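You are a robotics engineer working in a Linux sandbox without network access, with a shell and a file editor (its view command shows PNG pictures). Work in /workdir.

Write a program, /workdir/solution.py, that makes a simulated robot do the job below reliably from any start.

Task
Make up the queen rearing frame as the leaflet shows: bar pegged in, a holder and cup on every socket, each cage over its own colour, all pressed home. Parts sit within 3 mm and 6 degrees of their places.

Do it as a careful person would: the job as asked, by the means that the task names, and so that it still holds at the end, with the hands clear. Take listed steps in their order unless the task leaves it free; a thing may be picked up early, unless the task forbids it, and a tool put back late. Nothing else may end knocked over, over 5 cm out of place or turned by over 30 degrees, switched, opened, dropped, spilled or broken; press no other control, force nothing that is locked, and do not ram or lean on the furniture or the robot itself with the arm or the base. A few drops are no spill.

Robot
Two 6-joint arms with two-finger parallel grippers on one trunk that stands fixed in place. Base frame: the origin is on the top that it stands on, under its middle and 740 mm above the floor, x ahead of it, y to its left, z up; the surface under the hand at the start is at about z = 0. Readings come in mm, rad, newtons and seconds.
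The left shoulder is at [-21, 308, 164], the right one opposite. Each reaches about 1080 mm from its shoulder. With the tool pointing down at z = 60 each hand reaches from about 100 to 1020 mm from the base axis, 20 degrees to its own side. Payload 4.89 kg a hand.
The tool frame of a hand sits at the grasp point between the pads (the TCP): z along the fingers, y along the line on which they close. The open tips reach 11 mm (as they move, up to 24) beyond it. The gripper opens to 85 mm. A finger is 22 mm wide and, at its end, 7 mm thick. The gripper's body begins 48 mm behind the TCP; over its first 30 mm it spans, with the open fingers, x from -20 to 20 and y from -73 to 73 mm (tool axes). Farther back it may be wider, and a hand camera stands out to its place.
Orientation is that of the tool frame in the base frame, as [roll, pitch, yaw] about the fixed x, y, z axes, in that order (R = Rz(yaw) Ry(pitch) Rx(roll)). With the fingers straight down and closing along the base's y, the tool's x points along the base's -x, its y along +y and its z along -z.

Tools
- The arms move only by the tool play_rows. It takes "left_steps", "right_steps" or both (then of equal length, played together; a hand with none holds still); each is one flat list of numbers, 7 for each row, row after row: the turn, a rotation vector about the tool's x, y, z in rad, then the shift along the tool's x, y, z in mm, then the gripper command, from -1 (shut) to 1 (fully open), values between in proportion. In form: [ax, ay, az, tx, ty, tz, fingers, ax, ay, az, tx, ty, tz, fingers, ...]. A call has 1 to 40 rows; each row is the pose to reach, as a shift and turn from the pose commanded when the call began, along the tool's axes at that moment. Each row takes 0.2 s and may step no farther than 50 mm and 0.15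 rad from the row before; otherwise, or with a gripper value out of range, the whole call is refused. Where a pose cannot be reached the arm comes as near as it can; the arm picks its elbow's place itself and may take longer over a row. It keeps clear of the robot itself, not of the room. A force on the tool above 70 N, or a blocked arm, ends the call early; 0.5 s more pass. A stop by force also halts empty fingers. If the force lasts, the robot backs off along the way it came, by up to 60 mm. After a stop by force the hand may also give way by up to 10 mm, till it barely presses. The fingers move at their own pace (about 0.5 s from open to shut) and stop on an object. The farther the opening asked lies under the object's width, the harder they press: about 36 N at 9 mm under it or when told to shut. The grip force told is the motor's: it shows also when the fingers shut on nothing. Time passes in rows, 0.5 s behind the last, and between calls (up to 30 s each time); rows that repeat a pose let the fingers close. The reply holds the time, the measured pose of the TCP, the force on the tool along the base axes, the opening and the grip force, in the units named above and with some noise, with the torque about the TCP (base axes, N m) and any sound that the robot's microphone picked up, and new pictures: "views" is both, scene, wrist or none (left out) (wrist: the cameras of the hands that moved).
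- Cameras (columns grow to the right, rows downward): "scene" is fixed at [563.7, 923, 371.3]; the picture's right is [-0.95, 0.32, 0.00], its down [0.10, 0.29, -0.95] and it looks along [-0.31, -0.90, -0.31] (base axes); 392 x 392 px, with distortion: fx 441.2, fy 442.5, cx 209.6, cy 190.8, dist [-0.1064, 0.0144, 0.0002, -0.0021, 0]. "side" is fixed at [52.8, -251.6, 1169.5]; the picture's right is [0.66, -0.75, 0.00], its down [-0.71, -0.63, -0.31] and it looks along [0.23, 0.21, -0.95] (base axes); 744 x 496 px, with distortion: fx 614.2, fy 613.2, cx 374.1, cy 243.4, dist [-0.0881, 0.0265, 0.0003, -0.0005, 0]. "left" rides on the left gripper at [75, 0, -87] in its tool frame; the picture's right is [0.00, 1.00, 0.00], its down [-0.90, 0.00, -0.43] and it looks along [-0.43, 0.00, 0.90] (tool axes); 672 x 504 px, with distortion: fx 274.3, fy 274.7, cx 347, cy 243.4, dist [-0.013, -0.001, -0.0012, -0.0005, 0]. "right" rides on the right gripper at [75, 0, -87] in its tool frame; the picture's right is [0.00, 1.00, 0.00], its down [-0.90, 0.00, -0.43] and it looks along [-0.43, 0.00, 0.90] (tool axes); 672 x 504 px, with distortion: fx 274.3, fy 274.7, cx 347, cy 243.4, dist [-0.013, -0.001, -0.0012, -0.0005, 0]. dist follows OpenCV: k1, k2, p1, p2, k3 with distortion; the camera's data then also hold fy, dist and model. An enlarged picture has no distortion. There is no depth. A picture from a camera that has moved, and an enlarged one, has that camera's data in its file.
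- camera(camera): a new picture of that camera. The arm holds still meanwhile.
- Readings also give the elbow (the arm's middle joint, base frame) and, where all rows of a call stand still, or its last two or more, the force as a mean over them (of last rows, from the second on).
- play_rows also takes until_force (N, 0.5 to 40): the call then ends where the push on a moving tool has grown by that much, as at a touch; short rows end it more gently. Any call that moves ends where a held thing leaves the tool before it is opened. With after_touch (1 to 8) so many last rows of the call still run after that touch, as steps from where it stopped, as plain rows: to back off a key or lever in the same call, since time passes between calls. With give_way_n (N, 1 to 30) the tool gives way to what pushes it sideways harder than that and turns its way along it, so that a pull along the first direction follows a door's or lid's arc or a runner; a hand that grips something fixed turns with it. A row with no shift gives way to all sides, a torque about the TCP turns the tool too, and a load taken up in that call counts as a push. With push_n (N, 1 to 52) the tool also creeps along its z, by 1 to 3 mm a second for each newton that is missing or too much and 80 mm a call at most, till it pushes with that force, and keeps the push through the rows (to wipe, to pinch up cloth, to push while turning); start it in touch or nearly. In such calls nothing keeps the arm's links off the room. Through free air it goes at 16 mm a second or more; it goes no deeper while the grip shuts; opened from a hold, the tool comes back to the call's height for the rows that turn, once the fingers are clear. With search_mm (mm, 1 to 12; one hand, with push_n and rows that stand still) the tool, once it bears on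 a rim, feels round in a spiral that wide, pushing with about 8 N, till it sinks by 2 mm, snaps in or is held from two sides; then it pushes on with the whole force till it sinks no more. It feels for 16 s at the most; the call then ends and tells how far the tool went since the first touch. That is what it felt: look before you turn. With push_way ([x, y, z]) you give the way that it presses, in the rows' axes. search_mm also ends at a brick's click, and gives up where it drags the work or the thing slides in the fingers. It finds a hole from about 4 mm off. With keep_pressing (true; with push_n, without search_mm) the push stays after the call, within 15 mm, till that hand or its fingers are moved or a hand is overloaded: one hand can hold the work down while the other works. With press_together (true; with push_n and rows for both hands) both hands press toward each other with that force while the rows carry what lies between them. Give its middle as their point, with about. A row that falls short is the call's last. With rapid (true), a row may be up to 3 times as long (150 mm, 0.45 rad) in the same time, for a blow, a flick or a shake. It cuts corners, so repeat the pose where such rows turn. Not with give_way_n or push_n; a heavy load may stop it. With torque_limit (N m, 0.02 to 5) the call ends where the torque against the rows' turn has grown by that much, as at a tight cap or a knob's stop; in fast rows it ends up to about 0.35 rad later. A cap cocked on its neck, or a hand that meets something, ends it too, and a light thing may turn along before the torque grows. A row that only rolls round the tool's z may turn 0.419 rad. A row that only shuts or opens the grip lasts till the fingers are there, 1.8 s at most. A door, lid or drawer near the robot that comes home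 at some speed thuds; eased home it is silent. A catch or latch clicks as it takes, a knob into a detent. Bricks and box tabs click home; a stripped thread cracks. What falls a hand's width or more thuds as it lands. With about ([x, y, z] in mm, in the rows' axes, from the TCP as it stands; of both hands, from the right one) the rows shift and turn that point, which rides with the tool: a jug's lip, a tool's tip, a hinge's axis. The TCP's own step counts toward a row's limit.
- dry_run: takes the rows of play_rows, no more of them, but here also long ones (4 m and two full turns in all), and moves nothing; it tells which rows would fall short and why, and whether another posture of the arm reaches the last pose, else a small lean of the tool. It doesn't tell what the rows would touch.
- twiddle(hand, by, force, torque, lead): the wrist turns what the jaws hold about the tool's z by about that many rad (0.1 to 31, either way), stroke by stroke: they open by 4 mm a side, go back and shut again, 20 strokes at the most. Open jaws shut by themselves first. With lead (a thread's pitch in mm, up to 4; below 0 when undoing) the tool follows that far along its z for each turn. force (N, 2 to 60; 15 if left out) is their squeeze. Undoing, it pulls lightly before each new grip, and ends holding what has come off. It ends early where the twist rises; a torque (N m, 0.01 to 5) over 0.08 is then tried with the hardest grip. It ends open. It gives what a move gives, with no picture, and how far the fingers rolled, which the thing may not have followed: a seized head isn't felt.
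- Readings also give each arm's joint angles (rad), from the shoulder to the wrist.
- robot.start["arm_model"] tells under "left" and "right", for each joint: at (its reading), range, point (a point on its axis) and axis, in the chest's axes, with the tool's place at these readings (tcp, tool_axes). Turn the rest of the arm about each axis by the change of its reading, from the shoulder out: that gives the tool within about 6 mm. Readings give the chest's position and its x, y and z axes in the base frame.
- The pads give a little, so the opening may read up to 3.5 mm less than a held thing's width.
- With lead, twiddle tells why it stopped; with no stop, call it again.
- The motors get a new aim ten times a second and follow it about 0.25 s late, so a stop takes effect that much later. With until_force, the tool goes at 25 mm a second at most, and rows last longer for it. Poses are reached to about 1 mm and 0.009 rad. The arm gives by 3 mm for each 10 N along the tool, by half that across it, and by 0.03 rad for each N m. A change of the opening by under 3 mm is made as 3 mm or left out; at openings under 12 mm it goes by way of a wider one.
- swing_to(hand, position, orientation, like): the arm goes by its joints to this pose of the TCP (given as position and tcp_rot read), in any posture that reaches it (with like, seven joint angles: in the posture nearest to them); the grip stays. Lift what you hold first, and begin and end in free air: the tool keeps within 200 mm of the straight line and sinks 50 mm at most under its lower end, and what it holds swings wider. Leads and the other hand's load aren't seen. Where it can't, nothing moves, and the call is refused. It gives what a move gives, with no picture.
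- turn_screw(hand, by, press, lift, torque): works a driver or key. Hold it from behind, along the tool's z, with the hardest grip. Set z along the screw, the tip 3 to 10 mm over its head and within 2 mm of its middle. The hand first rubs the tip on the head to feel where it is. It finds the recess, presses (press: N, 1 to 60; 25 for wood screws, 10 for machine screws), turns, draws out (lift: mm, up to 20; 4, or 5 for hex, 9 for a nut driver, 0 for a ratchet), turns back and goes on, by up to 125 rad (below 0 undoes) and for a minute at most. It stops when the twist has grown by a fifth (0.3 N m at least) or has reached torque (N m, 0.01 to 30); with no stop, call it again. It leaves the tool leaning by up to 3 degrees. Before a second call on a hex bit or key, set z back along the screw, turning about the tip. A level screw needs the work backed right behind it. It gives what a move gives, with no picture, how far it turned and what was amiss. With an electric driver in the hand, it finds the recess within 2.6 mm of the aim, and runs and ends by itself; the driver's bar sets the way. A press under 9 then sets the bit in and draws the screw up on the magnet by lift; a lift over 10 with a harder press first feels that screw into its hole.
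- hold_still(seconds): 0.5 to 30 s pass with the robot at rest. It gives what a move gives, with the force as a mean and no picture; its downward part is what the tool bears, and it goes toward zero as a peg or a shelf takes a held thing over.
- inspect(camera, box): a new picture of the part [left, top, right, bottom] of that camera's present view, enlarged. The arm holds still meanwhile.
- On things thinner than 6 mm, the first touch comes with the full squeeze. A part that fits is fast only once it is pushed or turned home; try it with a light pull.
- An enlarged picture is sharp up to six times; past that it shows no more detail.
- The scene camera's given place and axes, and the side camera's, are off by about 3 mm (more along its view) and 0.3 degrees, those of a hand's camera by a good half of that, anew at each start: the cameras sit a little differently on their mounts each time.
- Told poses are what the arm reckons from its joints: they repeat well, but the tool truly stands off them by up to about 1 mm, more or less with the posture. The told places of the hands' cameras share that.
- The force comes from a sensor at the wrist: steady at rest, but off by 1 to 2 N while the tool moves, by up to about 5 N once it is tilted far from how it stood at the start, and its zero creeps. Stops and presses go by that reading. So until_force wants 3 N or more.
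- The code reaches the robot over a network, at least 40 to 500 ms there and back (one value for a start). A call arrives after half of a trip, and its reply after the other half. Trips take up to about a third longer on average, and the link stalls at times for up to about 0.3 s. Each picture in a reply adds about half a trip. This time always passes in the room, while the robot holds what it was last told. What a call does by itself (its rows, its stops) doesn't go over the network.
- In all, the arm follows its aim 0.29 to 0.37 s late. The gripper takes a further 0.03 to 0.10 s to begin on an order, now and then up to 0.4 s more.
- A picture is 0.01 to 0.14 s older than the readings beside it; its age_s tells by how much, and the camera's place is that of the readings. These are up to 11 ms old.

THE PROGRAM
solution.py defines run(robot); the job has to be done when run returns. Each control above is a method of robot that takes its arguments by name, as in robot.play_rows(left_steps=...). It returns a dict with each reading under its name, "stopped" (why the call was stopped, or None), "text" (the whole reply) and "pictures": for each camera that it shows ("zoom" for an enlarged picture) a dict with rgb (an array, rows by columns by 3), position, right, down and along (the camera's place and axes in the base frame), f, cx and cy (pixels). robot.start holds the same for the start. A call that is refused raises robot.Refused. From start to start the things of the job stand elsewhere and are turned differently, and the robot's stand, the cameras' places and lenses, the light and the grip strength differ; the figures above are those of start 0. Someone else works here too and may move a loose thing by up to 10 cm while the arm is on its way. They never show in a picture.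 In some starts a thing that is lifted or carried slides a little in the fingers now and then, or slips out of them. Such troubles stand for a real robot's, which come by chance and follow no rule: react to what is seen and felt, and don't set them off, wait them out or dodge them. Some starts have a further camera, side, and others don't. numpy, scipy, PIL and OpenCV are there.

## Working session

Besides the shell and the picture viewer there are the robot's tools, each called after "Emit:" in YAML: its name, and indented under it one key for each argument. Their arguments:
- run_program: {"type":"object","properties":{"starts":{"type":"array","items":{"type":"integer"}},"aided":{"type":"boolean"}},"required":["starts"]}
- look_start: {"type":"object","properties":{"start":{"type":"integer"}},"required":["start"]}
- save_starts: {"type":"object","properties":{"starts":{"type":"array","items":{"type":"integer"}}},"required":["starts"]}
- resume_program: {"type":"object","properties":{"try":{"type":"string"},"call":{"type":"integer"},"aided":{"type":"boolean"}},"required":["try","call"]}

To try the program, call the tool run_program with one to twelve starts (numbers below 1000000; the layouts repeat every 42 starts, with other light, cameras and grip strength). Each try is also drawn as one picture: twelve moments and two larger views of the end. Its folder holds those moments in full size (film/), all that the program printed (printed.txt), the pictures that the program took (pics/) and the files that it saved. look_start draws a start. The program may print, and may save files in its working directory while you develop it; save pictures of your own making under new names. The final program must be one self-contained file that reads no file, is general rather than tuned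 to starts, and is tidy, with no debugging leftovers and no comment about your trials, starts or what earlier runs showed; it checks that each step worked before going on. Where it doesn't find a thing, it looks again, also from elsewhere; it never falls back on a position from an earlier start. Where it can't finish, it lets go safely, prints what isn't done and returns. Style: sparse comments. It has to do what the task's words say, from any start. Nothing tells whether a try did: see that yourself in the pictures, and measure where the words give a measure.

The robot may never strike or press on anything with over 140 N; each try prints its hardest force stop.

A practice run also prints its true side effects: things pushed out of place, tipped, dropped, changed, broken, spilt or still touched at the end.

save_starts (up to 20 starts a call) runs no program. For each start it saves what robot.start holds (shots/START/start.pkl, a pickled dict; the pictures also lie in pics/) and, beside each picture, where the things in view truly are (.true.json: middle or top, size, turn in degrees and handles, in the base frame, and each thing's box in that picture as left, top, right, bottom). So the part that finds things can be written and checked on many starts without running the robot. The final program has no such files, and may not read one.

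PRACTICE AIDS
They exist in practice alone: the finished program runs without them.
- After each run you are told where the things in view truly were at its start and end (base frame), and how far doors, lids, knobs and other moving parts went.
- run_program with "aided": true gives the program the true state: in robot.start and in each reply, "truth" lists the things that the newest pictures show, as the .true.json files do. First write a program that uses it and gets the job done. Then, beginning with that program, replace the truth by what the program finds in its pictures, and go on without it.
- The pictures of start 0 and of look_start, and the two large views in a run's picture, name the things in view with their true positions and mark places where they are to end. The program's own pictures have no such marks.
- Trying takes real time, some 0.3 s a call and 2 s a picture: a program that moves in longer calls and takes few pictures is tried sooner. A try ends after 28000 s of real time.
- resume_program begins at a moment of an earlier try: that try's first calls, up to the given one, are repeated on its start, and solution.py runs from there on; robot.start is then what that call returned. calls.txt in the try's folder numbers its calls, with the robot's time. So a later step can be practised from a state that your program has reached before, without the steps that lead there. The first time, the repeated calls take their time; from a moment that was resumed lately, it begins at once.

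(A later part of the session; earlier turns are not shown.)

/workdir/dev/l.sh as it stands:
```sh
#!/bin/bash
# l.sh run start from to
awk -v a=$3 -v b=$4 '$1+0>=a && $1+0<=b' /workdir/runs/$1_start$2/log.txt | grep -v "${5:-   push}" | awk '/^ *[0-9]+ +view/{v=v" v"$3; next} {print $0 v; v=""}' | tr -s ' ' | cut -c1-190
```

```bash
cd /workdir && cat src/70_job.py
```

```text
SQUEEZE = {"bar": 12, "peg": 12, "holder": 12, "cup": 4, "cage": 4}
LIMIT_IN_FINGERS = {"bar": 6, "holder": 24, "cup": 7, "cage": 7}
TRIES = 9


class Job:
    """Fills the seats in the leaflet's order, and looks again whenever a step goes wrong."""

    def __init__(self, robot):
        self.scene = Scene()
        self.hands = left, right = [Hand(robot, name, self.scene) for name in ("left", "right")]
        left.other, right.other = right, left
        self.sight = Sight(self.scene, self.hands)

    def work(self):
        self.survey()
        for _ in range(4):
            while seat := self.next_seat():
                seat.tries += 1
                log("SEAT", seat.name, seat.tries)
                try:
                    self.serve(seat)
                except Setback as trouble:
                    print(f"{seat.name}: {trouble}; looking again")
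                    log("SETBACK", trouble)
                    self.recover(trouble)
            if self.inspect():
                return

    def next_seat(self):
        for seat in self.scene.seats:
            if not seat.part and seat.tries < TRIES and (seat.needs is None or seat.needs.part):
                return seat
        return None

    def survey(self):
        for left in range(3, -1, -1):
            try:
                return self.sight.survey()
            except Setback as trouble:
                log("SURVEY SETBACK", trouble)
                if not left:
                    raise

    def serve(self, seat):
        """Puts a part in the seat, or else moves one to where it can be taken for that."""
        wanted = lambda: [part for part in self.scene.loose() if (part.kind, part.colour) == (seat.kind, seat.colour)]
        if seat.doubtful and self.adopt(seat):
            return
        if not wanted():
            seat.tries += 1
            self.survey()
        parts = sorted(wanted(), key=lambda part: norm(part.middle - self.scene.frame[:3, 3]))
        if not parts:
            raise Setback("no such part is to be seen")
        part, hand, grasp, resting = self.choose(parts, seat)
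        if hand is None:
            for hand in self.hands:
                hand.barred.clear()
            part = parts[seat.tries % len(parts)]
            self.shove(part)
            raise PartLost(part, "lay where the fingers could not take it")
        self.pick(hand, grasp, part, max(0.55 - 0.04 * seat.tries, SURE))
        if resting is None:
            self.fit(hand, seat)
        else:
            log("   staging to", resting[:3, 3], resting[:3, 2])
            self.set_down(hand, resting)

    def adopt(self, seat):
        """After a mishap at a seat, finds out whether the part has got into it all the same, and if so presses it home."""
        part = Part(seat.kind, self.scene.frame @ seat.T, seat.colour)
        if seat.kind != "peg" and self.standing(seat) is None:
            seat.doubtful = False
            self.sight.rescan(part.middle)
            return False
        self.scene.parts.append(part)
        self.scene.fill(seat, part)
        self.settle(min(self.hands, key=lambda hand: hand.parked), seat, False)
        return True

    def choose(self, parts, seat):
        """The part, hand and grasp to go on with, and where to lay the part down if it cannot go straight to the seat."""
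        least, best = np.inf, (None,) * 4
        for part in parts:
            if least > 6:
                cost, hand, grasp = Planner(self.scene, part).direct(self.hands, seat)
                log("    direct", cost)
                if cost + 4 * part.troubles < least:
                    least, best = cost + 4 * part.troubles, (part, hand, grasp, None)
        for part in parts:
            if least > 13:
                cost, *plan = Planner(self.scene, part).staging(self.hands, seat)
                log("    staging", cost)
                if cost + 2 < least:
                    least, best = cost + 2, (part, *plan)
        return best

    def shove(self, part):
        hand, T, way = Planner(self.scene, part).shoving(self.hands)
        log("   SHOVE", part, part.middle, hand and (hand.name, T[:3, 3], way))
        if hand:
            hand.other.park()
            hand.travel(shifted(T, 50 * Z), 0)
            if not hand.line(T, 8, until_force=5):
                hand.line(shifted(T, SHOVE * way), 3, until_force=5)
            hand.line(shifted(hand.T, 50 * Z - 3 * way), 12)

    def pick(self, hand, grasp, part, least_share):
        log("   pick", part, part.middle, part.T[:3, 2], hand.name, "tool", grasp.T[:3, 2], "hold", grasp.hold[:3, 2], grasp.hold[:3, 3], "open", grasp.opening - grasp.width, "short", grasp.short)
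        part.troubles += 1
        on_part = inverse(part.T) @ grasp.T
        hand.other.park()
        hand.travel(shifted(grasp.T, 60 * grasp.up), grasp.opening)
        for height, play in (14, 8), (0, 3):
            moved = self.sight.follow(hand, part, least_share - 0.08 * (height == 0))
            grasp.T = part.T @ on_part
            if moved > play or Planner(self.scene, part, 0.7).finger_cost(grasp.T, grasp.width, grasp.opening)[0] == np.inf:
                raise Setback(f"the {part} lies a little differently")
            hand.approach(shifted(grasp.T, height * grasp.up), 8 if height else 2)
        miss = carry(inverse(hand.T), grasp.T[:3, 3]) * (1, 0, 1)
        hand.rest(max(grasp.width - SQUEEZE[part.kind], 0))
        hand.rest()
        log("    grip", miss, hand.width, hand.force)
        if abs(hand.width - grasp.width + 0.3) > 2:
            hand.rest(grasp.opening)
            raise PartLost(part)
        hand.held, hand.hold, hand.grasp = part, shifted(grasp.hold, miss), grasp
        if hand.line(shifted(hand.T, 70 * grasp.up), 20):
            raise Setback(f"the {part} does not come up")

    def let_go(self, hand, up):
        part, hand.held = hand.held, None
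        part.T = hand.T @ hand.hold
        hand.rest(hand.grasp.width + 2 * LEEWAY)
        hand.line(shifted(hand.T, 55 * up), 12)
        return part

    def set_down(self, hand, T, up=None):
        """Lays the held part down with the tool at T, and finds how it has come to lie."""
        up = upward(T) if up is None else up
        hand.travel(shifted(T, 50 * up))
        hand.line(shifted(T, 10 * up), 8, until_force=5)
        zero = hand.rest()
        hand.push(-up, (hand.T - T)[:3, 3] @ up + 1.5, 2.0, zero, 2.0)
        part = self.let_go(hand, up)
        self.scene.forget(part)
        self.sight.rescan(part.middle)

    def fit(self, hand, seat):
        """Brings the held part to its seat, puts it in and presses it home."""
        target = self.aim(hand, seat)
        hand.snapped, seat.doubtful = False, True
        {"bar": self.lower_bar, "peg": self.slide_peg}.get(seat.kind, self.plug_in)(hand, seat, target)
        self.scene.fill(seat, self.let_go(hand, upward(hand.T)))
        self.settle(hand, seat, hand.snapped)

    def settle(self, hand, seat, snapped):
        """Gets a part that stands in its seat fully home; if that fails, the seat counts as open again."""
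        try:
            self.drive_peg(seat) if seat.kind == "peg" else self.press(hand, seat, snapped)
        except Setback as trouble:
            seat.doubtful = not isinstance(trouble, PartLost)
            self.scene.forget(seat.part)
            raise

    def aim(self, hand, seat):
        """Hovers high over the seat and checks the hold. Gives the pose on the frame that the part is to take."""
        scene, part = self.scene, hand.held
        for _ in range(3):
            _, T = Planner(scene, part, 0.7).seating(hand, hand.hold, hand.grasp, seat)
            if T is None:
                break
            target, frame = inverse(scene.frame) @ T @ hand.hold, scene.frame
            aside = -50 * np.sign(frame[0, 1]) * frame[:3, 1] * (seat.kind == "bar")
            hand.travel(shifted(self.tool_for(hand, frame, target, seat, seat.depth + 5), 45 * Z + aside))
            view = hand.view(carry(hand.T @ hand.hold, (0, 0, LENGTH.get(part.kind, 0) / 2)), LENGTH.get(part.kind, 300) + 35)
            slid = self.sight.in_hand(hand, view)
            self.sight.frame_past(hand, view, ["frame", "bar"], 3.0, True)
            if slid < 1.5 and apart(frame, scene.frame)[0] < 4:
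                return target
        raise Setback(f"the {part} sits badly in the fingers")

    def tool_for(self, hand, frame, target, seat, short):
        return frame @ shifted(target, (short - hand.grasp.short) * seat.out) @ inverse(hand.hold)

    def sight_in(self, hand, seat, check_hold=True):
        """Looks at the held part and its seat together. Gives the frame's pose as this hand sees it."""
        span = {"bar": 330, "peg": 120, "cage": 130}.get(seat.kind, 90)
        view = hand.view(carry(hand.T @ hand.hold, (0, 0, LENGTH.get(seat.kind, 0) / 4)), span)
        if check_hold:
            self.sight.in_hand(hand, view)
        if seat.kind == "bar":
            return self.scene.frame
        kinds = ["frame", "bar"] if seat.kind == "peg" else ["bar", "holder", "cup"]
        return self.sight.frame_past(hand, view, kinds, 1.0, seat.kind == "peg")

    def lower_bar(self, hand, seat, target):
        """The bar is as long as its gap, so one end goes in first and is set against its wall before the other follows."""
        def path(frame, x, z, tilt):
            end = carry(target, (132, 0, 0))
            return frame @ shifted(turned(target, tilt * Y, end), vec(x, 0, z - SLOT_FLOOR)) @ inverse(hand.hold)

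        hand.line(path(self.scene.frame, -2.5, POST_TOP + 30, 0.05), 15)
        hand.approach(path(self.scene.frame, -2.5, POST_TOP + 5, 0.05), 8)
        frame = self.sight_in(hand, seat)
        hand.approach(path(frame, -2.5, POST_TOP + 3, 0.05))
        zero = hand.rest()
        try:
            for x, tilt in ((-2.5, 0.05), (1.5, 0.05), (1.5, 0), (0.9, 0)):
                if hand.line(path(frame, x, 72, tilt), 1.5, until_force=9):
                    raise Setback("the bar catches on a post")
                log("      bar", hand.rest() - zero, hand.T[:3, 3] - path(frame, x, 72, tilt)[:3, 3])
            home = path(frame, 0.9, SLOT_FLOOR, 0)
            place, _ = hand.push(-Z, hand.T[2, 3] - home[2, 3] + 1, LIMIT_IN_FINGERS["bar"], zero, 4.0)
            if place[2] - home[2, 3] > 5:
                raise Setback("the bar sticks in the slots")
        except Setback:
            hand.line(shifted(hand.T, 45 * Z), 8)
            raise

    def slide_peg(self, hand, seat, target):
        """The frame slides at a light push, so the peg goes in by short steps and its way is judged from pictures."""
        frame, outside = self.scene.frame, seat.depth + 4
        out = lambda: frame[:3, :3] @ seat.out
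        place = lambda short: self.tool_for(hand, frame, target, seat, short)
        left = lambda: (hand.T - place(0))[:3, 3] @ out()
        hand.approach(place(outside), 8)
        for lift in (0, -1.5, 1.5, -3, 3):
            frame = self.sight_in(hand, seat)
            hand.approach(shifted(place(outside), lift * Z), 3)
            zero = hand.rest()
            try:
                for _ in range(4):
                    hand.push(-out(), left() + 1.2, 2.2, zero, 3.5)
                    frame = self.sight_in(hand, seat, False)
                    log("    peg short", left(), lift)
                    if not 1.0 < left() < seat.depth - 8:
                        break
                    hand.approach(shifted(place(left()), (hand.T - place(0))[2, 3] * Z), 3)
            except Setback as trouble:
                print(f"{seat.name}: {trouble}")
            if left() < 5:
                return
            hand.line(shifted(hand.T, (outside - left()) * out()), 4, until_force=15)
        raise Setback("the peg does not go through its holes")

    def drive_peg(self, seat):
        """Works on a peg in its holes till it is seen to be home with its head square."""
        stops = seat.stops
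        for limit in (2.2, 2.2, 2.8, 4, 4, None):
            off = self.standing(seat)
            if seat.is_home(off) or off is None and seat.stops > stops:
                return
            if limit:
                self.pinch_peg(seat, 8 if off is None else off[2, 3], 0 if seat.is_deep(off) else limit)
        raise Setback("the peg is not home")

    def pinch_peg(self, seat, short, limit):
        """Takes a peg by its head, which turns it square, and pushes it with up to limit N."""
        part, out = seat.part, seat.part.T[:3, 2]
        part.T = shifted(self.scene.frame @ seat.T, short * out)
        _, hand, grasp = Planner(self.scene, part).taking(self.hands, seat)
        if hand is None:
            raise Setback("there is no room to take the peg")
        hand.other.park()
        hand.travel(shifted(grasp.T, 45 * grasp.up), grasp.opening)
        hand.approach(grasp.T, 8)
        zero = hand.rest()
        hand.rest(grasp.width - SQUEEZE["peg"])
        hand.rest()
        gripped = hand.width > grasp.width - 2.5
        seat.pinches += 1
        if gripped and limit and hand.push(-out, short + 1.5, limit, zero, 2.0)[1] > 2:
            seat.stops += 1
        log("   PINCH", hand.name, round(short, 1), limit, grasp.T[:3, 2], grasp.opening, hand.width, seat.stops)
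        hand.rest(grasp.opening)
        hand.line(shifted(hand.T, 45 * grasp.up), 8)
        if not gripped:
            raise PartLost(part, "is not in its place")

    def plug_in(self, hand, seat, target):
        """Sets a holder, cup or cage on its mate, and tries a little to the sides if it stands on the rim."""
        frame, short = self.scene.frame, hand.grasp.short
        hand.approach(self.tool_for(hand, frame, target, seat, seat.depth + 5), 8)
        for ahead, aside in (0, 0), (1.6, 0), (-1.6, 0), (0, 1.6), (0, -1.6):
            frame = self.sight_in(hand, seat)
            sideways = hand.T[:3, 1] * (1, 1, 0)
            home = shifted(self.tool_for(hand, frame, target, seat, 0), aside * sideways + ahead * np.cross(sideways, Z))
            hand.approach(shifted(home, (seat.depth + 2.5) * Z))
            zero = hand.rest()
            if seat.depth > 10 and not hand.line(shifted(home, 6 * Z), 2.5, until_force=5):
                hand.rest()
            place, load = hand.push(-Z, hand.T[2, 3] - home[2, 3] - short + 0.5, LIMIT_IN_FINGERS[seat.kind], zero)
            log("    plug", place - home[:3, 3], load)
            if hand.snapped or place[2] - home[2, 3] < 4.5:
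                return
            hand.line(shifted(home, (seat.depth + 5) * Z), 5)
        raise Setback(f"the {hand.held} does not go in")

    def poise(self, hand, seat, point):
        """Brings shut fingertips over a point of the frame, this hand's if it can. Gives the hand and its pose at the point."""
        for hand in hand, hand.other:
            T = Planner(self.scene, seat.part).pressing(hand, point)
            if T is not None:
                hand.other.park()
                hand.travel(shifted(T, 40 * Z), 0)
                return hand, T
        raise Setback("there is no room to press")

    def press(self, hand, seat, snapped):
        """Presses a part home with the shut fingertips, which also tells its height."""
        scene, part = self.scene, seat.part
        top = carry(seat.T, (0, 0, LENGTH.get(part.kind, SOCKET_TOP)))
        hand, T = self.poise(hand, seat, carry(scene.frame, top))
        view = hand.view(part.middle, 330 if part.kind == "bar" else LENGTH[part.kind] + 90)
        frame = self.sight.fit_frame([view], ["frame"] if part.kind == "bar" else ["bar"], 2.1 if part.kind == "bar" else 1.0)
        if self.sight.stands(seat, [view], frame) is None:
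            if self.standing(seat) is None:
                raise PartLost(part, "is not in its place")
            hand, T = self.poise(hand, seat, carry(scene.frame, top))
        T = pose(carry(frame, top) + tip_reach(0) * Z, T[:3, :3])
        hand.approach(shifted(T, 9 * Z), 8)
        zero = hand.rest()
        for limit in (12,) if part.kind == "bar" else (48, 58):
            hand.snapped = snapped
            place, load = hand.push(-Z, hand.T[2, 3] - T[2, 3] + 3, limit, zero, 4.0)
            height, snapped = place[2] - T[2, 3], hand.snapped
            log("    PRESS", part.kind, round(height, 1), round(load, 1), "snap" * snapped)
            if snapped or load < 5 or part.kind == "cup" and height < 1.5:
                break
        hand.line(shifted(T, 40 * Z), 12)
        if load < 5 or height > 2.2:
            raise Setback(f"the {part} is not home")

    def standing(self, seat):
        """Looks at a seat, from two sides if need be. Gives the pose of a part in it, reckoned from home, or None."""
        across, middle = bearing(self.scene.frame[:3, 1]), carry(self.scene.frame @ seat.T, (0, 0, LENGTH.get(seat.kind, 22) / 2))
        looks = ([(0, None), (0.8, across)], [(0.4, across + 1)]) if seat.kind == "peg" else ([(0.8, across)], [(0.5, across + np.pi)])
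        for ways in looks:
            views = [view for slant, azimuth in ways if (view := self.sight.look(middle, slant, LENGTH.get(seat.kind, 220) + 80, azimuth))]
            if views:
                frame = self.sight.fit_frame(views, ["frame"] if seat.kind in ("bar", "peg") else ["frame", "bar"], 2.1)
                off = self.sight.stands(seat, views, frame)
                if off is not None:
                    return off
        return None

    def inspect(self):
        """Goes over the finished frame and presses home what is not. Tells whether all was in place."""
        good = True
        for seat in reversed(self.scene.seats):
            try:
                if seat.part and seat.kind in ("peg", "cage") and not seat.is_home(self.standing(seat)):
                    good = False
                    self.settle(min(self.hands, key=lambda hand: hand.parked), seat, False)
            except Setback as trouble:
                good = False
                print(f"{seat.name}: {trouble}; looking again")
                log("SETBACK", trouble)
                self.recover(trouble)
        return good

    def recover(self, trouble):
        """Gets the hands clear and empty, and brings the scene up to date."""
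        for _ in range(3):
            try:
                for hand in self.hands:
                    self.clear(hand)
                if isinstance(trouble, PartLost):
                    self.scene.forget(trouble.part)
                    self.sight.rescan(trouble.part.middle)
                elif isinstance(trouble, FrameLost):
                    self.survey()
                return
            except Setback as more:
                log("RECOVERY SETBACK", more)
                trouble = more if isinstance(more, FrameLost) else trouble

    def clear(self, hand):
        part, where = hand.held, hand.T[:3, 3]
        if part and hand.width < hand.grasp.width - 2.5:
            hand.held = None
            self.scene.forget(part)
        if hand.travel_room(hand.q, self.scene.obstacles(without=[hand.held]), hand.other.q) < 15 and hand.T[2, 3] < 200:
            if hand.line(shifted(hand.T, 55 * Z), 10, until_force=5 if hand.held else 15) and hand.held:
                self.scene.forget(self.let_go(hand, Z))
        if hand.held:
            self.set_down(hand, hand.grasp.T, hand.grasp.up)
        elif part:
            self.sight.rescan(where)

    def leave(self):
        """Lays down what is still held, parks the arms and tells what is not done."""
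        for step in (self.clear, Hand.park, Hand.park):
            for hand in self.hands:
                try:
                    step(hand)
                except Setback as trouble:
                    print(trouble)
        missing = [seat.name for seat in self.scene.seats if not seat.part]
        print("Not done: " + ", ".join(missing) if missing else "The frame is made up.")


def run(robot):
    job = Job(robot)
    try:
        job.work()
    except Setback as trouble:
        print(f"Giving up: {trouble}")
    job.leave()
```

```bash
cd /workdir && cat src/30_vision.py && dev/l.sh 048 45 480 900 | head -150
```

```text
class View:
    """One picture with its camera. tool is the hand's pose then, and mount corrects the camera's place on it."""

    def __init__(self, picture, tool=np.eye(4), mount=np.eye(4), blinds=(), robot=()):
        self.f, self.centre = picture["f"], vec(picture["cx"], picture["cy"])
        self.rgb, self.tool, self.blinds, self.robot = picture["rgb"], tool, list(blinds), robot
        if "dist" in picture:
            ideal = np.array([[self.f, 0, self.centre[0]], [0, self.f, self.centre[1]], [0, 0, 1]])
            lens = ideal.copy()
            lens[1, 1] = picture.get("fy", self.f)
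            self.rgb = cv2.undistort(self.rgb, lens, np.array(picture["dist"], float), None, ideal)
        self.told = pose(picture["position"], axes_along(picture["along"], picture["down"]))
        self.size = vec(self.rgb.shape[1], self.rgb.shape[0])
        self.remount(mount)

    def tones(self):
        return cv2.GaussianBlur((60000 * np.linspace(0, 1, 256) ** 0.6).astype("u2")[self.rgb], (0, 0), 0.9)

    def remount(self, mount):
        self.camera = self.tool @ mount @ inverse(self.tool) @ self.told
        self.eye, self.axes = self.camera[:3, 3], self.camera[:3, :3]

    def behind(self, shape, T):
        """The same picture, with one more thing in it that hides others."""
        view = copy.copy(self)
        view.tones, view.blinds = self.tones, self.blinds + [(shape, T)]
        return view

    def project(self, points):
        local = (points - self.eye) @ self.axes
        depth = np.maximum(local[..., 2], 1.0)
        return self.centre + self.f * local[..., :2] / depth[..., None], depth

    def on_level(self, pixel, z):
        ray = self.axes @ vec(*(np.asarray(pixel) - self.centre) / self.f, 1)
        return self.eye + ray * (z - self.eye[2]) / ray[2]

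    def shows(self, points, margin=3):
        pixels, depth = self.project(points)
        seen = (depth > 20) & (pixels > margin).all(1) & (pixels < self.size - 1 - margin).all(1)
        for shape, T in self.blinds:
            back = inverse(T)
            seen[seen] = ~shape.hides(carry(back, points[seen]), carry(back, self.eye))
        return seen

    def edges(self, shape, T):
        points, tangents = shape.edges(carry(inverse(T), self.eye))
        points, tangents = carry(T, points), tangents @ T[:3, :3].T
        seen = self.shows(points)
        points, tangents = points[seen], tangents[seen]
        pixels, depth = self.project(points)
        along = self.project(points + 0.1 * tangents)[0] - pixels
        length = norm(along, axis=1)
        keep = length * depth > 0.025 * self.f
        along = along[keep] / length[keep, None]
        return points[keep], pixels[keep], along[:, ::-1] * (1, -1), depth[keep]

    def nearest_edges(self, pixels, normals, reach):
        """For each pixel, the way along its normal to the likeliest edge, and that edge's strength (0 to 1)."""
        steps = np.arange(-np.ceil(2 * reach) - 2, np.ceil(2 * reach) + 3)
        grid = pixels[:, None] + steps[:, None] * normals[:, None]
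        profile = 0
        for aside in (-2, 0, 2):
            at = (grid + aside * normals[:, None, ::-1] * (1, -1)).astype("f4")
            profile = profile + cv2.remap(self.tones, at, None, cv2.INTER_LINEAR, borderMode=cv2.BORDER_REPLICATE) / 60000
        slope = norm(profile[:, 2:] - profile[:, :-2], axis=2) / 3
        left, middle, right = slope[:, :-2], slope[:, 1:-1], slope[:, 2:]
        offsets = steps[2:-2] + 0.5 * (left - right) / np.minimum(left - 2 * middle + right, -1e-6)
        strength = np.where((middle >= left) & (middle > right), middle ** 2 / (middle ** 2 + 0.05 ** 2), 0)
        best = np.arange(len(pixels)), (strength * np.exp(-0.5 * (steps[2:-2] / reach) ** 2)).argmax(1)
        return np.where(strength[best] > 0, offsets[best], 0), strength[best]


def edge_terms(shape, T, view, reach):
    """Edge points, how a shift of each moves it across its edge (px per mm), the offsets (px) and their weights."""
    points, pixels, normals, depth = view.edges(shape, T)
    if not len(points):
        return points, points, np.zeros(0), np.zeros(0)
    offsets, strength = view.nearest_edges(pixels, normals, reach)
    inward = -((pixels - view.centre) * normals).sum(1)
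    gains = np.column_stack([view.f * normals, inward]) @ view.axes.T / depth[:, None]
    return points, gains, offsets, strength / (1 + (offsets / (0.6 * reach)) ** 2) ** 2


def fit_edges(shape, T, views, slack, start=2.0, prior=None, pivot=None):
    """Moves pose T until the shape's edges lie on those of the pictures.

    slack holds the moves to allow, one per row: a shift and a turn about pivot, each as large as is likely.
    start is how far off the edges may be at first (mm). Gives the pose and the share of edges that were found.
    """
    prior = T if prior is None else prior
    pivot = shape.points.mean(0) if pivot is None else pivot
    to_moves = np.linalg.pinv(slack.T)
    for reach in np.r_[np.geomspace(start, min(start, 0.2), 7), 0.15, 0.15]:
        centre = carry(T, pivot)
        gone = to_moves @ np.r_[centre - carry(prior, pivot), rotvec(T[:3, :3] @ prior[:3, :3].T)]
        H, g = np.eye(len(slack)), -gone
        for view in views:
            scale = view.f / norm(centre - view.eye)
            points, gains, offsets, weights = edge_terms(shape, T, view, max(1.5, reach * scale))
            J = np.hstack([gains, np.cross(points - centre, gains)]) @ slack.T
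            weights = weights / max(2.0, 0.7 * reach * scale) ** 2
            H, g = H + J.T @ (weights[:, None] * J), g + J.T @ (weights * offsets)
        move = np.linalg.solve(H, g) @ slack
        T = shifted(turned(T, move[3:], centre), move[:3])
    return T, edge_share(shape, T, views)


def edge_share(shape, T, views):
    found = []
    for view in views:
        _, pixels, normals, depth = view.edges(shape, T)
        if len(pixels):
            offsets, strength = view.nearest_edges(pixels, normals, 2.0)
            found.append(strength * np.exp(-0.5 * (offsets / np.maximum(1.2, 0.17 * view.f / depth)) ** 2))
    return np.concatenate(found).mean() if sum(map(len, found)) > 25 else 0.0


def slack_of(shifts, turns):
    return np.array([np.r_[v, 0, 0, 0] for v in shifts] + [np.r_[0, 0, 0, v] for v in turns])


def calibrate(shape, T, views, mount):
    """Finds a hand camera's true place on its hand, from pictures of a thing that stands level on the table."""
    stiffness = 1 / np.r_[20, 20, 0.3, 0.002, 0.002, 0.1, 1.5, 1.5, 2.5, [0.003] * 3] ** 2
    for reach in np.r_[np.geomspace(5, 0.3, 12), 0.3]:
        for view in views:
            view.remount(mount)
        gone = np.r_[0, 0, T[2, 3], swing(Z, T[:3, 2]), mount[:3, 3], rotvec(mount)]
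        H, g = np.diag(stiffness), -stiffness * gone
        for view in views:
            scale = view.f / norm(T[:3, 3] - view.eye)
            points, gains, offsets, weights = edge_terms(shape, T, view, max(1.5, reach * scale))
            R, hand = view.tool[:3, :3], view.tool[:3, 3]
            J = np.hstack([gains, np.cross(points - T[:3, 3], gains), -gains @ R, -np.cross(points - hand, gains) @ R])
            weights = weights * 30 / max(weights.sum(), 30) / max(2.0, 0.4 * reach * scale) ** 2
            H, g = H + J.T @ (weights[:, None] * J), g + J.T @ (weights * offsets)
        move = np.linalg.solve(H, g)
        T = shifted(turned(T, move[3:6], T[:3, 3]), move[:3])
        mount = pose(move[6:9], turn(move[9:])) @ mount
    return (T, mount), edge_share(shape, T, views)


 487 in hand [-0.1 0.3 0. ] 0.00 0.72 v110
 500 bar [-0. 0.5 0.5] [ 0.3 -0.1 0.9]
 503 bar [ 3.8 -1.3 1. ] [ 0.9 -0.4 0.4]
 507 bar [3.2 0.1 0.3] [-0.5 -0. -0.5]
 510 bar [ 0.8 0.1 -0.6] [-1.1 0.1 0.3]
 533 frame [-1.7 0.8 -0. ] 0.04 0.97 v111
 533 stands [ 0.5 -0.1 0.1] [ 0.4 -0.1 0. ] 0.79
 550 PRESS bar 0.50 12.50 
 552 SEAT the peg at the white end 1 MB 262 cpu 73
 552 direct 5.13
 552 pick peg [339. 183.7 15.4] [-1. -0.2 -0. ] left tool [-0.3 -0. -1. ] hold [1. 0. 0.3] [-56.2 0. 7.9] open 9.00 short 0
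 558 follow [-0.1 0.4 -0. ] 0.20 0.64 v112
 565 follow [ 0.3 0. -0.4] 0.60 0.55 v113
 575 grip [-0. 0. -0.8] 14.00 [0.3 0.7 0.4]
 579 SETBACK the peg is not in the fingers
 590 patch orange [373. 213.] 281 [('cup', 0.24, 0.91), ('peg', 0.6, 0.92)] v114 v115 v116 v117
 590 -> peg [379.5 209.3 15. ] [-0.9 0.4 -0. ]
 597 patch white [247. 24.] 32 [('holder', 0.0, 0.0), ('cage', 0.0, 0.0)] v118 v119
 607 patch white [215. -18.] 100 [('holder', 0.0, 0.0), ('cage', 0.0, 0.0)] v120 v121
 616 patch white [504. -29.] 98 [('holder', 0.0, 0.0), ('cage', 0.0, 0.0)] v122 v123
 631 patch white [ 518. -120.] 37 [('holder', 0.04, 0.16), ('cage', 0.0, 0.0)] v124 v125
 631 SEAT the peg at the white end 2 MB 262 cpu 81
 631 direct inf
 631 direct 4.01
 631 pick peg [375.5 234.3 14.8] [-0.9 0.4 -0. ] left tool [ 0. 0. -1.] hold [ 1. 0. -0.] [-60. -0. 20.] open 9.00 short 0
 646 follow [-0.1 0.5 0.1] 0.40 0.67 v126
 653 follow [ 1.1 -0.4 -0.4] 0.70 0.63 v127
 664 grip [0.5 0. 0.3] 14.00 [-0.5 1.2 0.4]
 670 in hand [0.3 0.1 1.3] -0.10 0.40 v128
 670 wide [-0. 0.1 2. ] 2.70 0.65
 670 frame [-0.6 0.3 0.1] 0.07 0.81 v129
 674 in hand [-0.2 -0.1 -0. ] 0.10 0.67 v130
 674 frame [-0.5 -0.1 -0.3] 0.01 0.81 v131
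 680 TRUE PEGS [([494.0, -62.0, 66.0], 1)] line approach
 683 TRUE PEGS [([495.0, -61.0, 67.0], 0)] line approach
 683 in hand [ 0.1 -0. 0.6] -0.00 0.71 v132
 683 frame [-0.5 0.2 -0.2] 0.03 0.68 v133
 686 TRUE PEGS [([494.0, -62.0, 67.0], 1)] line approach
 688 TRUE PEGS [([494.0, -61.0, 66.0], 0)] line approach
 696 frame [-0.5 -0.1 0.1] -0.19 0.62 v134 v135
 696 peg short 39.70 0
 699 in hand [-0.1 0. 0. ] -0.20 0.70 v136
 699 frame [-0.7 0.1 0.2] -0.17 0.62 v137
 703 TRUE PEGS [([493.0, -62.0, 66.0], 1)] line approach
 712 frame [ 0.4 -0.4 0.1] -0.19 0.68 v138 v139
 712 peg short 39.75 -1.50
 715 in hand [-0.2 0.3 -0.1] 0.00 0.63 v140
 715 frame [-0.1 -0.2 0.2] 0.04 0.66 v141
 718 TRUE PEGS [([493.0, -62.0, 68.0], 0)] line approach
 720 TRUE PEGS [([493.0, -62.0, 68.0], 1)] line approach
 728 frame [-0.7 -0.4 0.2] -0.19 0.69 v142 v143
 728 peg short 39.47 1.50
 731 in hand [ 0.1 -0.2 0.4] 0.00 0.69 v144
 731 frame [-0.5 0.2 -0. ] -0.14 0.66 v145
 735 TRUE PEGS [([492.0, -64.0, 64.0], 0)] line approach
 744 frame [-0. -0.4 0.2] -0.16 0.65 v146 v147
 744 peg short 39.97 -3
 747 in hand [-0.4 -0.4 -0.3] -0.10 0.71 v148
 747 frame [-0.8 0.3 0.2] -0.05 0.64 v149
 750 TRUE PEGS [([491.0, -64.0, 70.0], 1)] line approach
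 752 TRUE PEGS [([492.0, -65.0, 70.0], 0)] line approach
 760 frame [-0.3 -0.5 0. ] -0.17 0.71 v150 v151
 760 peg short 40.17 3
 763 SETBACK the peg does not go through its holes
 767 TRUE PEGS [] line clear
 771 TRUE PEGS [([375.0, 233.0, 59.0], 3)] travel set_down
 774 TRUE PEGS [] line set_down
 798 patch white [478. 395.] 90 [('holder', 0.0, 0.0), ('cage', 0.0, 0.0)] v152 v153 v154 v155
 808 patch white [550. 330.] 101 [('holder', 0.0, 0.0), ('cage', 0.0, 0.0)] v156 v157
 816 patch orange [369. 238.] 274 [('cup', 0.32, 1.0), ('peg', 0.57, 0.92)] v158 v159
 816 -> peg [375.3 235.7 14.7] [-0.9 0.4 -0. ]
 824 patch white [206. -35.] 36 [('holder', 0.0, 0.0), ('cage', 0.0, 0.0)] v160 v161
 824 SEAT the peg at the white end 3 MB 262 cpu 96
 843 frame wide 2.50 0.58 [ 4.2 -0.8 0.3] 0.76 v162 v163
 843 frame [ 4.2 -0.8 0.3] -0.12 0.76
 843 stands [ 0.6 -0.2 1.6] [ -0.2 -0.2 -30. ] 0.22
 850 frame [-0. -0.3 -0.2] -0.10 0.80 v164
 850 stands [-0.2 -0.4 10.5] [ -0.4 0.1 -16.2] 0.11
 874 PINCH left 8 2.20 [-0. -0. -1.] 23.00 1.20 0
 878 SETBACK the peg is not in its place
 897 patch white [272. 45.] 82 [('holder', 0.0, 0.0), ('cage', 0.0, 0.0)] v165 v166 v167 v168
```

```bash
cd /workdir; cat src/20_shapes.py
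```

```text
class Shape:
    """A rigid thing in its own frame: the edges that a camera sees, and the convex pieces that hide them."""

    def __init__(self, pitch):
        self.pitch = pitch
        self.points, self.tangents = np.zeros((0, 3)), np.zeros((0, 3))
        self.cones, self.knees, self.pieces, self.hulls, self.boxes, self.barrels = [], [], [], [], [], []

    def _add(self, points, tangents):
        self.points = np.vstack([self.points, points])
        self.tangents = np.vstack([self.tangents, np.broadcast_to(tangents, points.shape)])

    def line(self, a, b):
        a, b = vec(*a), vec(*b)
        n = max(2, int(norm(b - a) / self.pitch))
        self._add(a + np.outer((np.arange(n) + 0.7) / (n + 0.4), b - a), unit(b - a))

    def circle(self, centre, radius, u=X, v=Y, pitch=None):
        t = np.linspace(0, 2 * np.pi, max(16, int(7 * radius / (pitch or self.pitch))), endpoint=False)[:, None]
        self._add(vec(*centre) + radius * (np.cos(t) * u + np.sin(t) * v), np.cos(t) * v - np.sin(t) * u)

    def box(self, a, b, edges=False):
        low, high = np.minimum(a, b).astype(float), np.maximum(a, b).astype(float)
        corners = np.array(list(itertools.product(*zip(low, high))))
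        self.boxes.append((low, high))
        self.hulls.append(corners)
        self.pieces.append(np.column_stack([np.vstack([np.eye(3), -np.eye(3)]), np.r_[high, -low] - 0.1]))
        if edges:
            for p, q in itertools.combinations(corners, 2):
                if np.count_nonzero(p - q) == 1:
                    self.line(p, q)

    def lathe(self, profile, at=(0, 0), outlined=True):
        """A convex solid round z, from (z, radius) pairs."""
        t = np.linspace(0, 2 * np.pi, 16, endpoint=False)
        ring, at = np.column_stack([np.cos(t), np.sin(t), 0 * t]), vec(*at, 0)
        planes = [[0, 0, -1, -profile[0][0] - 0.05], [0, 0, 1, profile[-1][0] - 0.05]]
        slopes = [(r1 - r0) / (z1 - z0) for (z0, r0), (z1, r1) in zip(profile, profile[1:])]
        self.knees += [(at + z * Z, r, slopes[i:i + 2]) for i, (z, r) in enumerate(profile[1:-1])]
        for (z0, r0), (z1, r1), slope in zip(profile, profile[1:], slopes):
            planes += list(np.column_stack([ring - slope * Z, ring @ at + 0.975 * r0 - 0.05 - slope * z0]))
            if outlined and z1 - z0 > 2.5:
                self.cones.append((at, z0, r0, z1, r1))
        self.pieces.append(np.array(planes))
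        self.barrels.append((max(r for _, r in profile), profile[0][0], profile[-1][0], at[:2]))
        self.hulls.append(np.vstack([at + r * ring + z * Z for z, r in profile]))

    def mount(self, other, at, edges=True):
        """Adds another shape, shifted to a place."""
        at = vec(*at)
        self.pieces += [np.column_stack([p[:, :3], p[:, 3] + p[:, :3] @ at]) for p in other.pieces]
        self.hulls += [hull + at for hull in other.hulls]
        if edges:
            self._add(other.points + at, other.tangents)
            self.cones += [(c + at * (1, 1, 0), z0 + at[2], r0, z1 + at[2], r1) for c, z0, r0, z1, r1 in other.cones]
            self.knees += [(centre + at, r, slopes) for centre, r, slopes in other.knees]

    def hides(self, points, eye):
        hidden = np.zeros(len(points), bool)
        for planes in self.pieces:
            room = planes[:, 3] - points @ planes[:, :3].T
            rate = (eye - points) @ planes[:, :3].T
            t = room / np.where(np.abs(rate) < 1e-9, 1e-9, rate)
            enter = np.where(rate <= -1e-9, t, 0).max(1).clip(0)
            hidden |= enter < np.where(rate > -1e-9, t, 1).min(1).clip(None, 1)
        return hidden

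    def edges(self, eye):
        """The points of the creases and outlines that show from eye, and their tangents."""
        points, tangents = [self.points], [self.tangents]
        for at, z0, r0, z1, r1 in self.cones:
            d = eye - at
            reach = (r0 + (r1 - r0) * (d[2] - z0) / (z1 - z0)) / max(np.hypot(d[0], d[1]), 1e-6)
            if abs(reach) < 0.9:
                n = max(2, int((z1 - z0) / self.pitch))
                share = ((np.arange(n) + 0.5) / n)[:, None]
                for side in (-1, 1):
                    out = heading(bearing(d) + side * np.arccos(reach))
                    a, b = at + r0 * out + z0 * Z, at + r1 * out + z1 * Z
                    points.append(a + share * (b - a))
                    tangents.append(np.tile(unit(b - a), (n, 1)))
        for centre, r, slopes in self.knees:
            t = np.arange(0, 2 * np.pi, 1 / r)
            ring = np.column_stack([np.cos(t), np.sin(t), 0 * t])
            below, above = (((ring - slope * Z) * (eye - centre - r * ring)).sum(1) > 0 for slope in slopes)
            points.append(centre + r * ring[below != above])
            tangents.append(np.cross(Z, ring[below != above]))
        points, tangents = np.vstack(points), np.vstack(tangents)
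        seen = ~self.hides(points, eye)
        return points[seen], tangents[seen]


# The frame's x runs to its narrow slot and the pegs enter from -y. The bar's x runs to its tongue.
# A small part's origin is the end that goes in first, and its z points back from there.
COLOURS = ("blue", "green", "red", "yellow", "white")
SOCKETS = (88.0, 44.0, 0.0, -44.0, -88.0)
POST_IN, POST_OUT, FRAME_END, FRAME_HALF, POST_TOP = 112.0, 132.5, 137.0, 18.5, 82.0
SLOT_FLOOR, RAIL_TOP, HOLE_X, HOLE_Z = 50.0, 25.8, 122.0, 66.6
SLOTS = (1, 6.5), (-1, 10.5)
SOCKET_TOP = 22.0

# The bench is the table; its origin lies midway between the two mats. The easel bears the leaflet.
TABLE = (-416, -590), (355, 590)
FURNITURE = (345, -1200, 0), (1000, 1200, 200)  # what stands behind the table
EASEL_PLACE, LEAFLET = 160.0, pose((0, 0, 2), turn(-np.pi / 3 * Y))
MAT_PLACES, MAT_HALF, MAT_TOP = (305, -305), (145, 140), 8.0
GRAZE = 0.7  # fingers may come this much nearer to the table and the mats than to other things


def make_mat(rows, rests=()):
    """A mat with rests for pegs and rows of five rings or studs, each given as (x, radius, top)."""
    s = Shape(5.0)
    s.box((-MAT_HALF[0], -MAT_HALF[1], 0), (*MAT_HALF, MAT_TOP), edges=True)
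    s.boxes = [((-MAT_HALF[0], -MAT_HALF[1], 0), (*MAT_HALF, MAT_TOP - GRAZE))] + [((11, y - 8, 0), (17, y + 8, 12.5)) for y in rests]
    for (x, radius, top), y in itertools.product(rows, range(-100, 101, 50)):
        s.circle((x, y, top), radius, pitch=1.5)
        s.barrels.append((radius, 0, top, (x, y)))
    return s


def make_leaflet():
    s = Shape(5.0)
    s.box((0, -212, -8), (308, 212, 0))
    s.line((0, -210, 0), (0, 210, 0))
    for y in (-210, 210):
        s.line((0, y, 0), (290, y, 0))
    return s


def make_frame():
    s = Shape(2.0)
    s.box((-FRAME_END, -FRAME_HALF, 12), (FRAME_END, FRAME_HALF, RAIL_TOP))
    for end, slot in SLOTS:
        inner, outer, wall = end * POST_IN, end * POST_OUT, end * FRAME_END
        s.box((end * 85, -60, 0), (end * 125, 60, 12))
        s.box((inner, -FRAME_HALF, RAIL_TOP), (outer, FRAME_HALF, SLOT_FLOOR))
        s.box((outer, -FRAME_HALF, RAIL_TOP), (wall, FRAME_HALF, 78))
        s.line((wall, -FRAME_HALF, 78), (wall, FRAME_HALF, 78))
        for side in (1, -1):
            y = side * FRAME_HALF
            s.box((inner, side * slot, SLOT_FLOOR), (outer, y, POST_TOP))
            s.line((inner, y, POST_TOP), (outer, y, POST_TOP))
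            s.line((inner, y, RAIL_TOP), (inner, y, POST_TOP))
            s.line((wall, y, 12), (wall, y, 78))
            s.line((outer, y, 78), (wall, y, 78))
            s.line((0, y, RAIL_TOP), (inner, y, RAIL_TOP))
            s.line((0, y, 12), (wall, y, 12))
            s.circle((end * HOLE_X, y, HOLE_Z), 3.6, X, Z)
            for x in (inner, outer):
                s.line((x, side * (slot + 3), POST_TOP), (x, y, POST_TOP))
    return s


def make_slots():
    s = make_frame()
    s.points, s.tangents = np.zeros((0, 3)), np.zeros((0, 3))
    for (end, slot), side in itertools.product(SLOTS, (1, -1)):
        inner, outer = end * POST_IN, end * POST_OUT
        s.line((inner, side * (slot + 3), POST_TOP), (outer, side * (slot + 3), POST_TOP))
        s.line((inner, side * slot, SLOT_FLOOR), (inner, side * slot, 74))
        s.line((inner, side * (slot + 3), POST_TOP), (inner, side * slot, 74))
    return s


def make_bar():
    s = Shape(1.6)
    s.box((-132, -10, 0), (109, 10, 12))
    s.box((109, -6, 0), (132, 6, 12))
    for z in (0, 12):
        s.line((-132, -10, z), (-132, 10, z))
        s.line((132, -6, z), (132, 6, z))
        for side in (1, -1):
            s.line((109, 6 * side, z), (132, 6 * side, z))
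            s.line((109, 6 * side, z), (109, 10 * side, z))
            s.line((-132, 10 * side, z), (-106, 10 * side, z))
    for side in (1, -1):
        s.line((-105, 10 * side, 0), (109, 10 * side, 0))
    for x in SOCKETS:
        s.box((x - 12, -10, 12), (x + 12, 10, 15))
        s.lathe([(15, 8.1), (SOCKET_TOP, 8.1)], (x, 0), outlined=False)
        s.circle((x, 0, SOCKET_TOP), 8.1)
        s.circle((x, 0, SOCKET_TOP), 6.2)
        for side in (1, -1):
            s.line((x + 17 * side, -10, 12), (x + 17 * side, 10, 12))
            s.line((x + 12 * side, -10, 15), (x + 12 * side, 10, 15))
            s.line((x - 12, 10 * side, 15), (x + 12, 10 * side, 15))
            s.line((x + 12 * side, 10, 12), (x + 22 * side, 10, 12))
            s.line((x + 12 * side, -10, 12), (x + 22 * side, -10, 12))
            for y in (-10, 10):
                s.line((x + 17 * side, y, 0), (x + 17 * side, y, 12))
    return s


def make_peg():
    s = Shape(1.0)
    s.box((-7, -7, 41), (7, 7, 59), edges=True)
    s.lathe([(0, 1.5), (5, 3), (41, 3)])
    s.circle((0, 0, 0), 1.5)
    return s


def make_holder():
    s = Shape(0.8)
    s.lathe([(0, 4.0), (1.5, 5.0), (6.8, 5.0)])
    s.lathe([(6.8, 8.0), (19.8, 8.0), (21, 7.15)])
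    for z, r in ((0, 4.0), (6.8, 8.0), (21, 7.15), (21, 5.15)):
        s.circle((0, 0, z), r)
    return s


def make_cup():
    s = Shape(0.7)
    s.lathe([(0, 3.0), (1.4, 4.0), (7, 4.0)])
    s.lathe([(7, 5.8), (17.1, 5.8)])
    for z, r in ((0, 3.0), (7, 5.8), (17.1, 5.8), (17.1, 4.5)):
        s.circle((0, 0, z), r)
    return s


def make_cage():
    s = Shape(1.2)
    s.lathe([(0, 11.75), (11.1, 11.75)])
    s.lathe([(11.1, 11.5), (59.9, 11.5)])
    s.lathe([(59.9, 11.75), (66.5, 11.75), (68, 10.7)])
    for z, r in ((0, 11.75), (0, 9.8), (68, 10.7)):
        s.circle((0, 0, z), r)
    for z in (11.1, 59.9):
        s.circle((0, 0, z), 11.75, pitch=0.6)
    return s


MATS = make_mat([(-90, 12.5, 14)], (-40, 40)), make_mat([(-60, 12, 14), (50, 7.2, 18)])
BOARD = make_leaflet()
FRAME, SLOT_EDGES, BAR = make_frame(), make_slots(), make_bar()
SHAPES = {"frame": FRAME, "bar": BAR, "peg": make_peg(), "holder": make_holder(), "cup": make_cup(), "cage": make_cage()}
```

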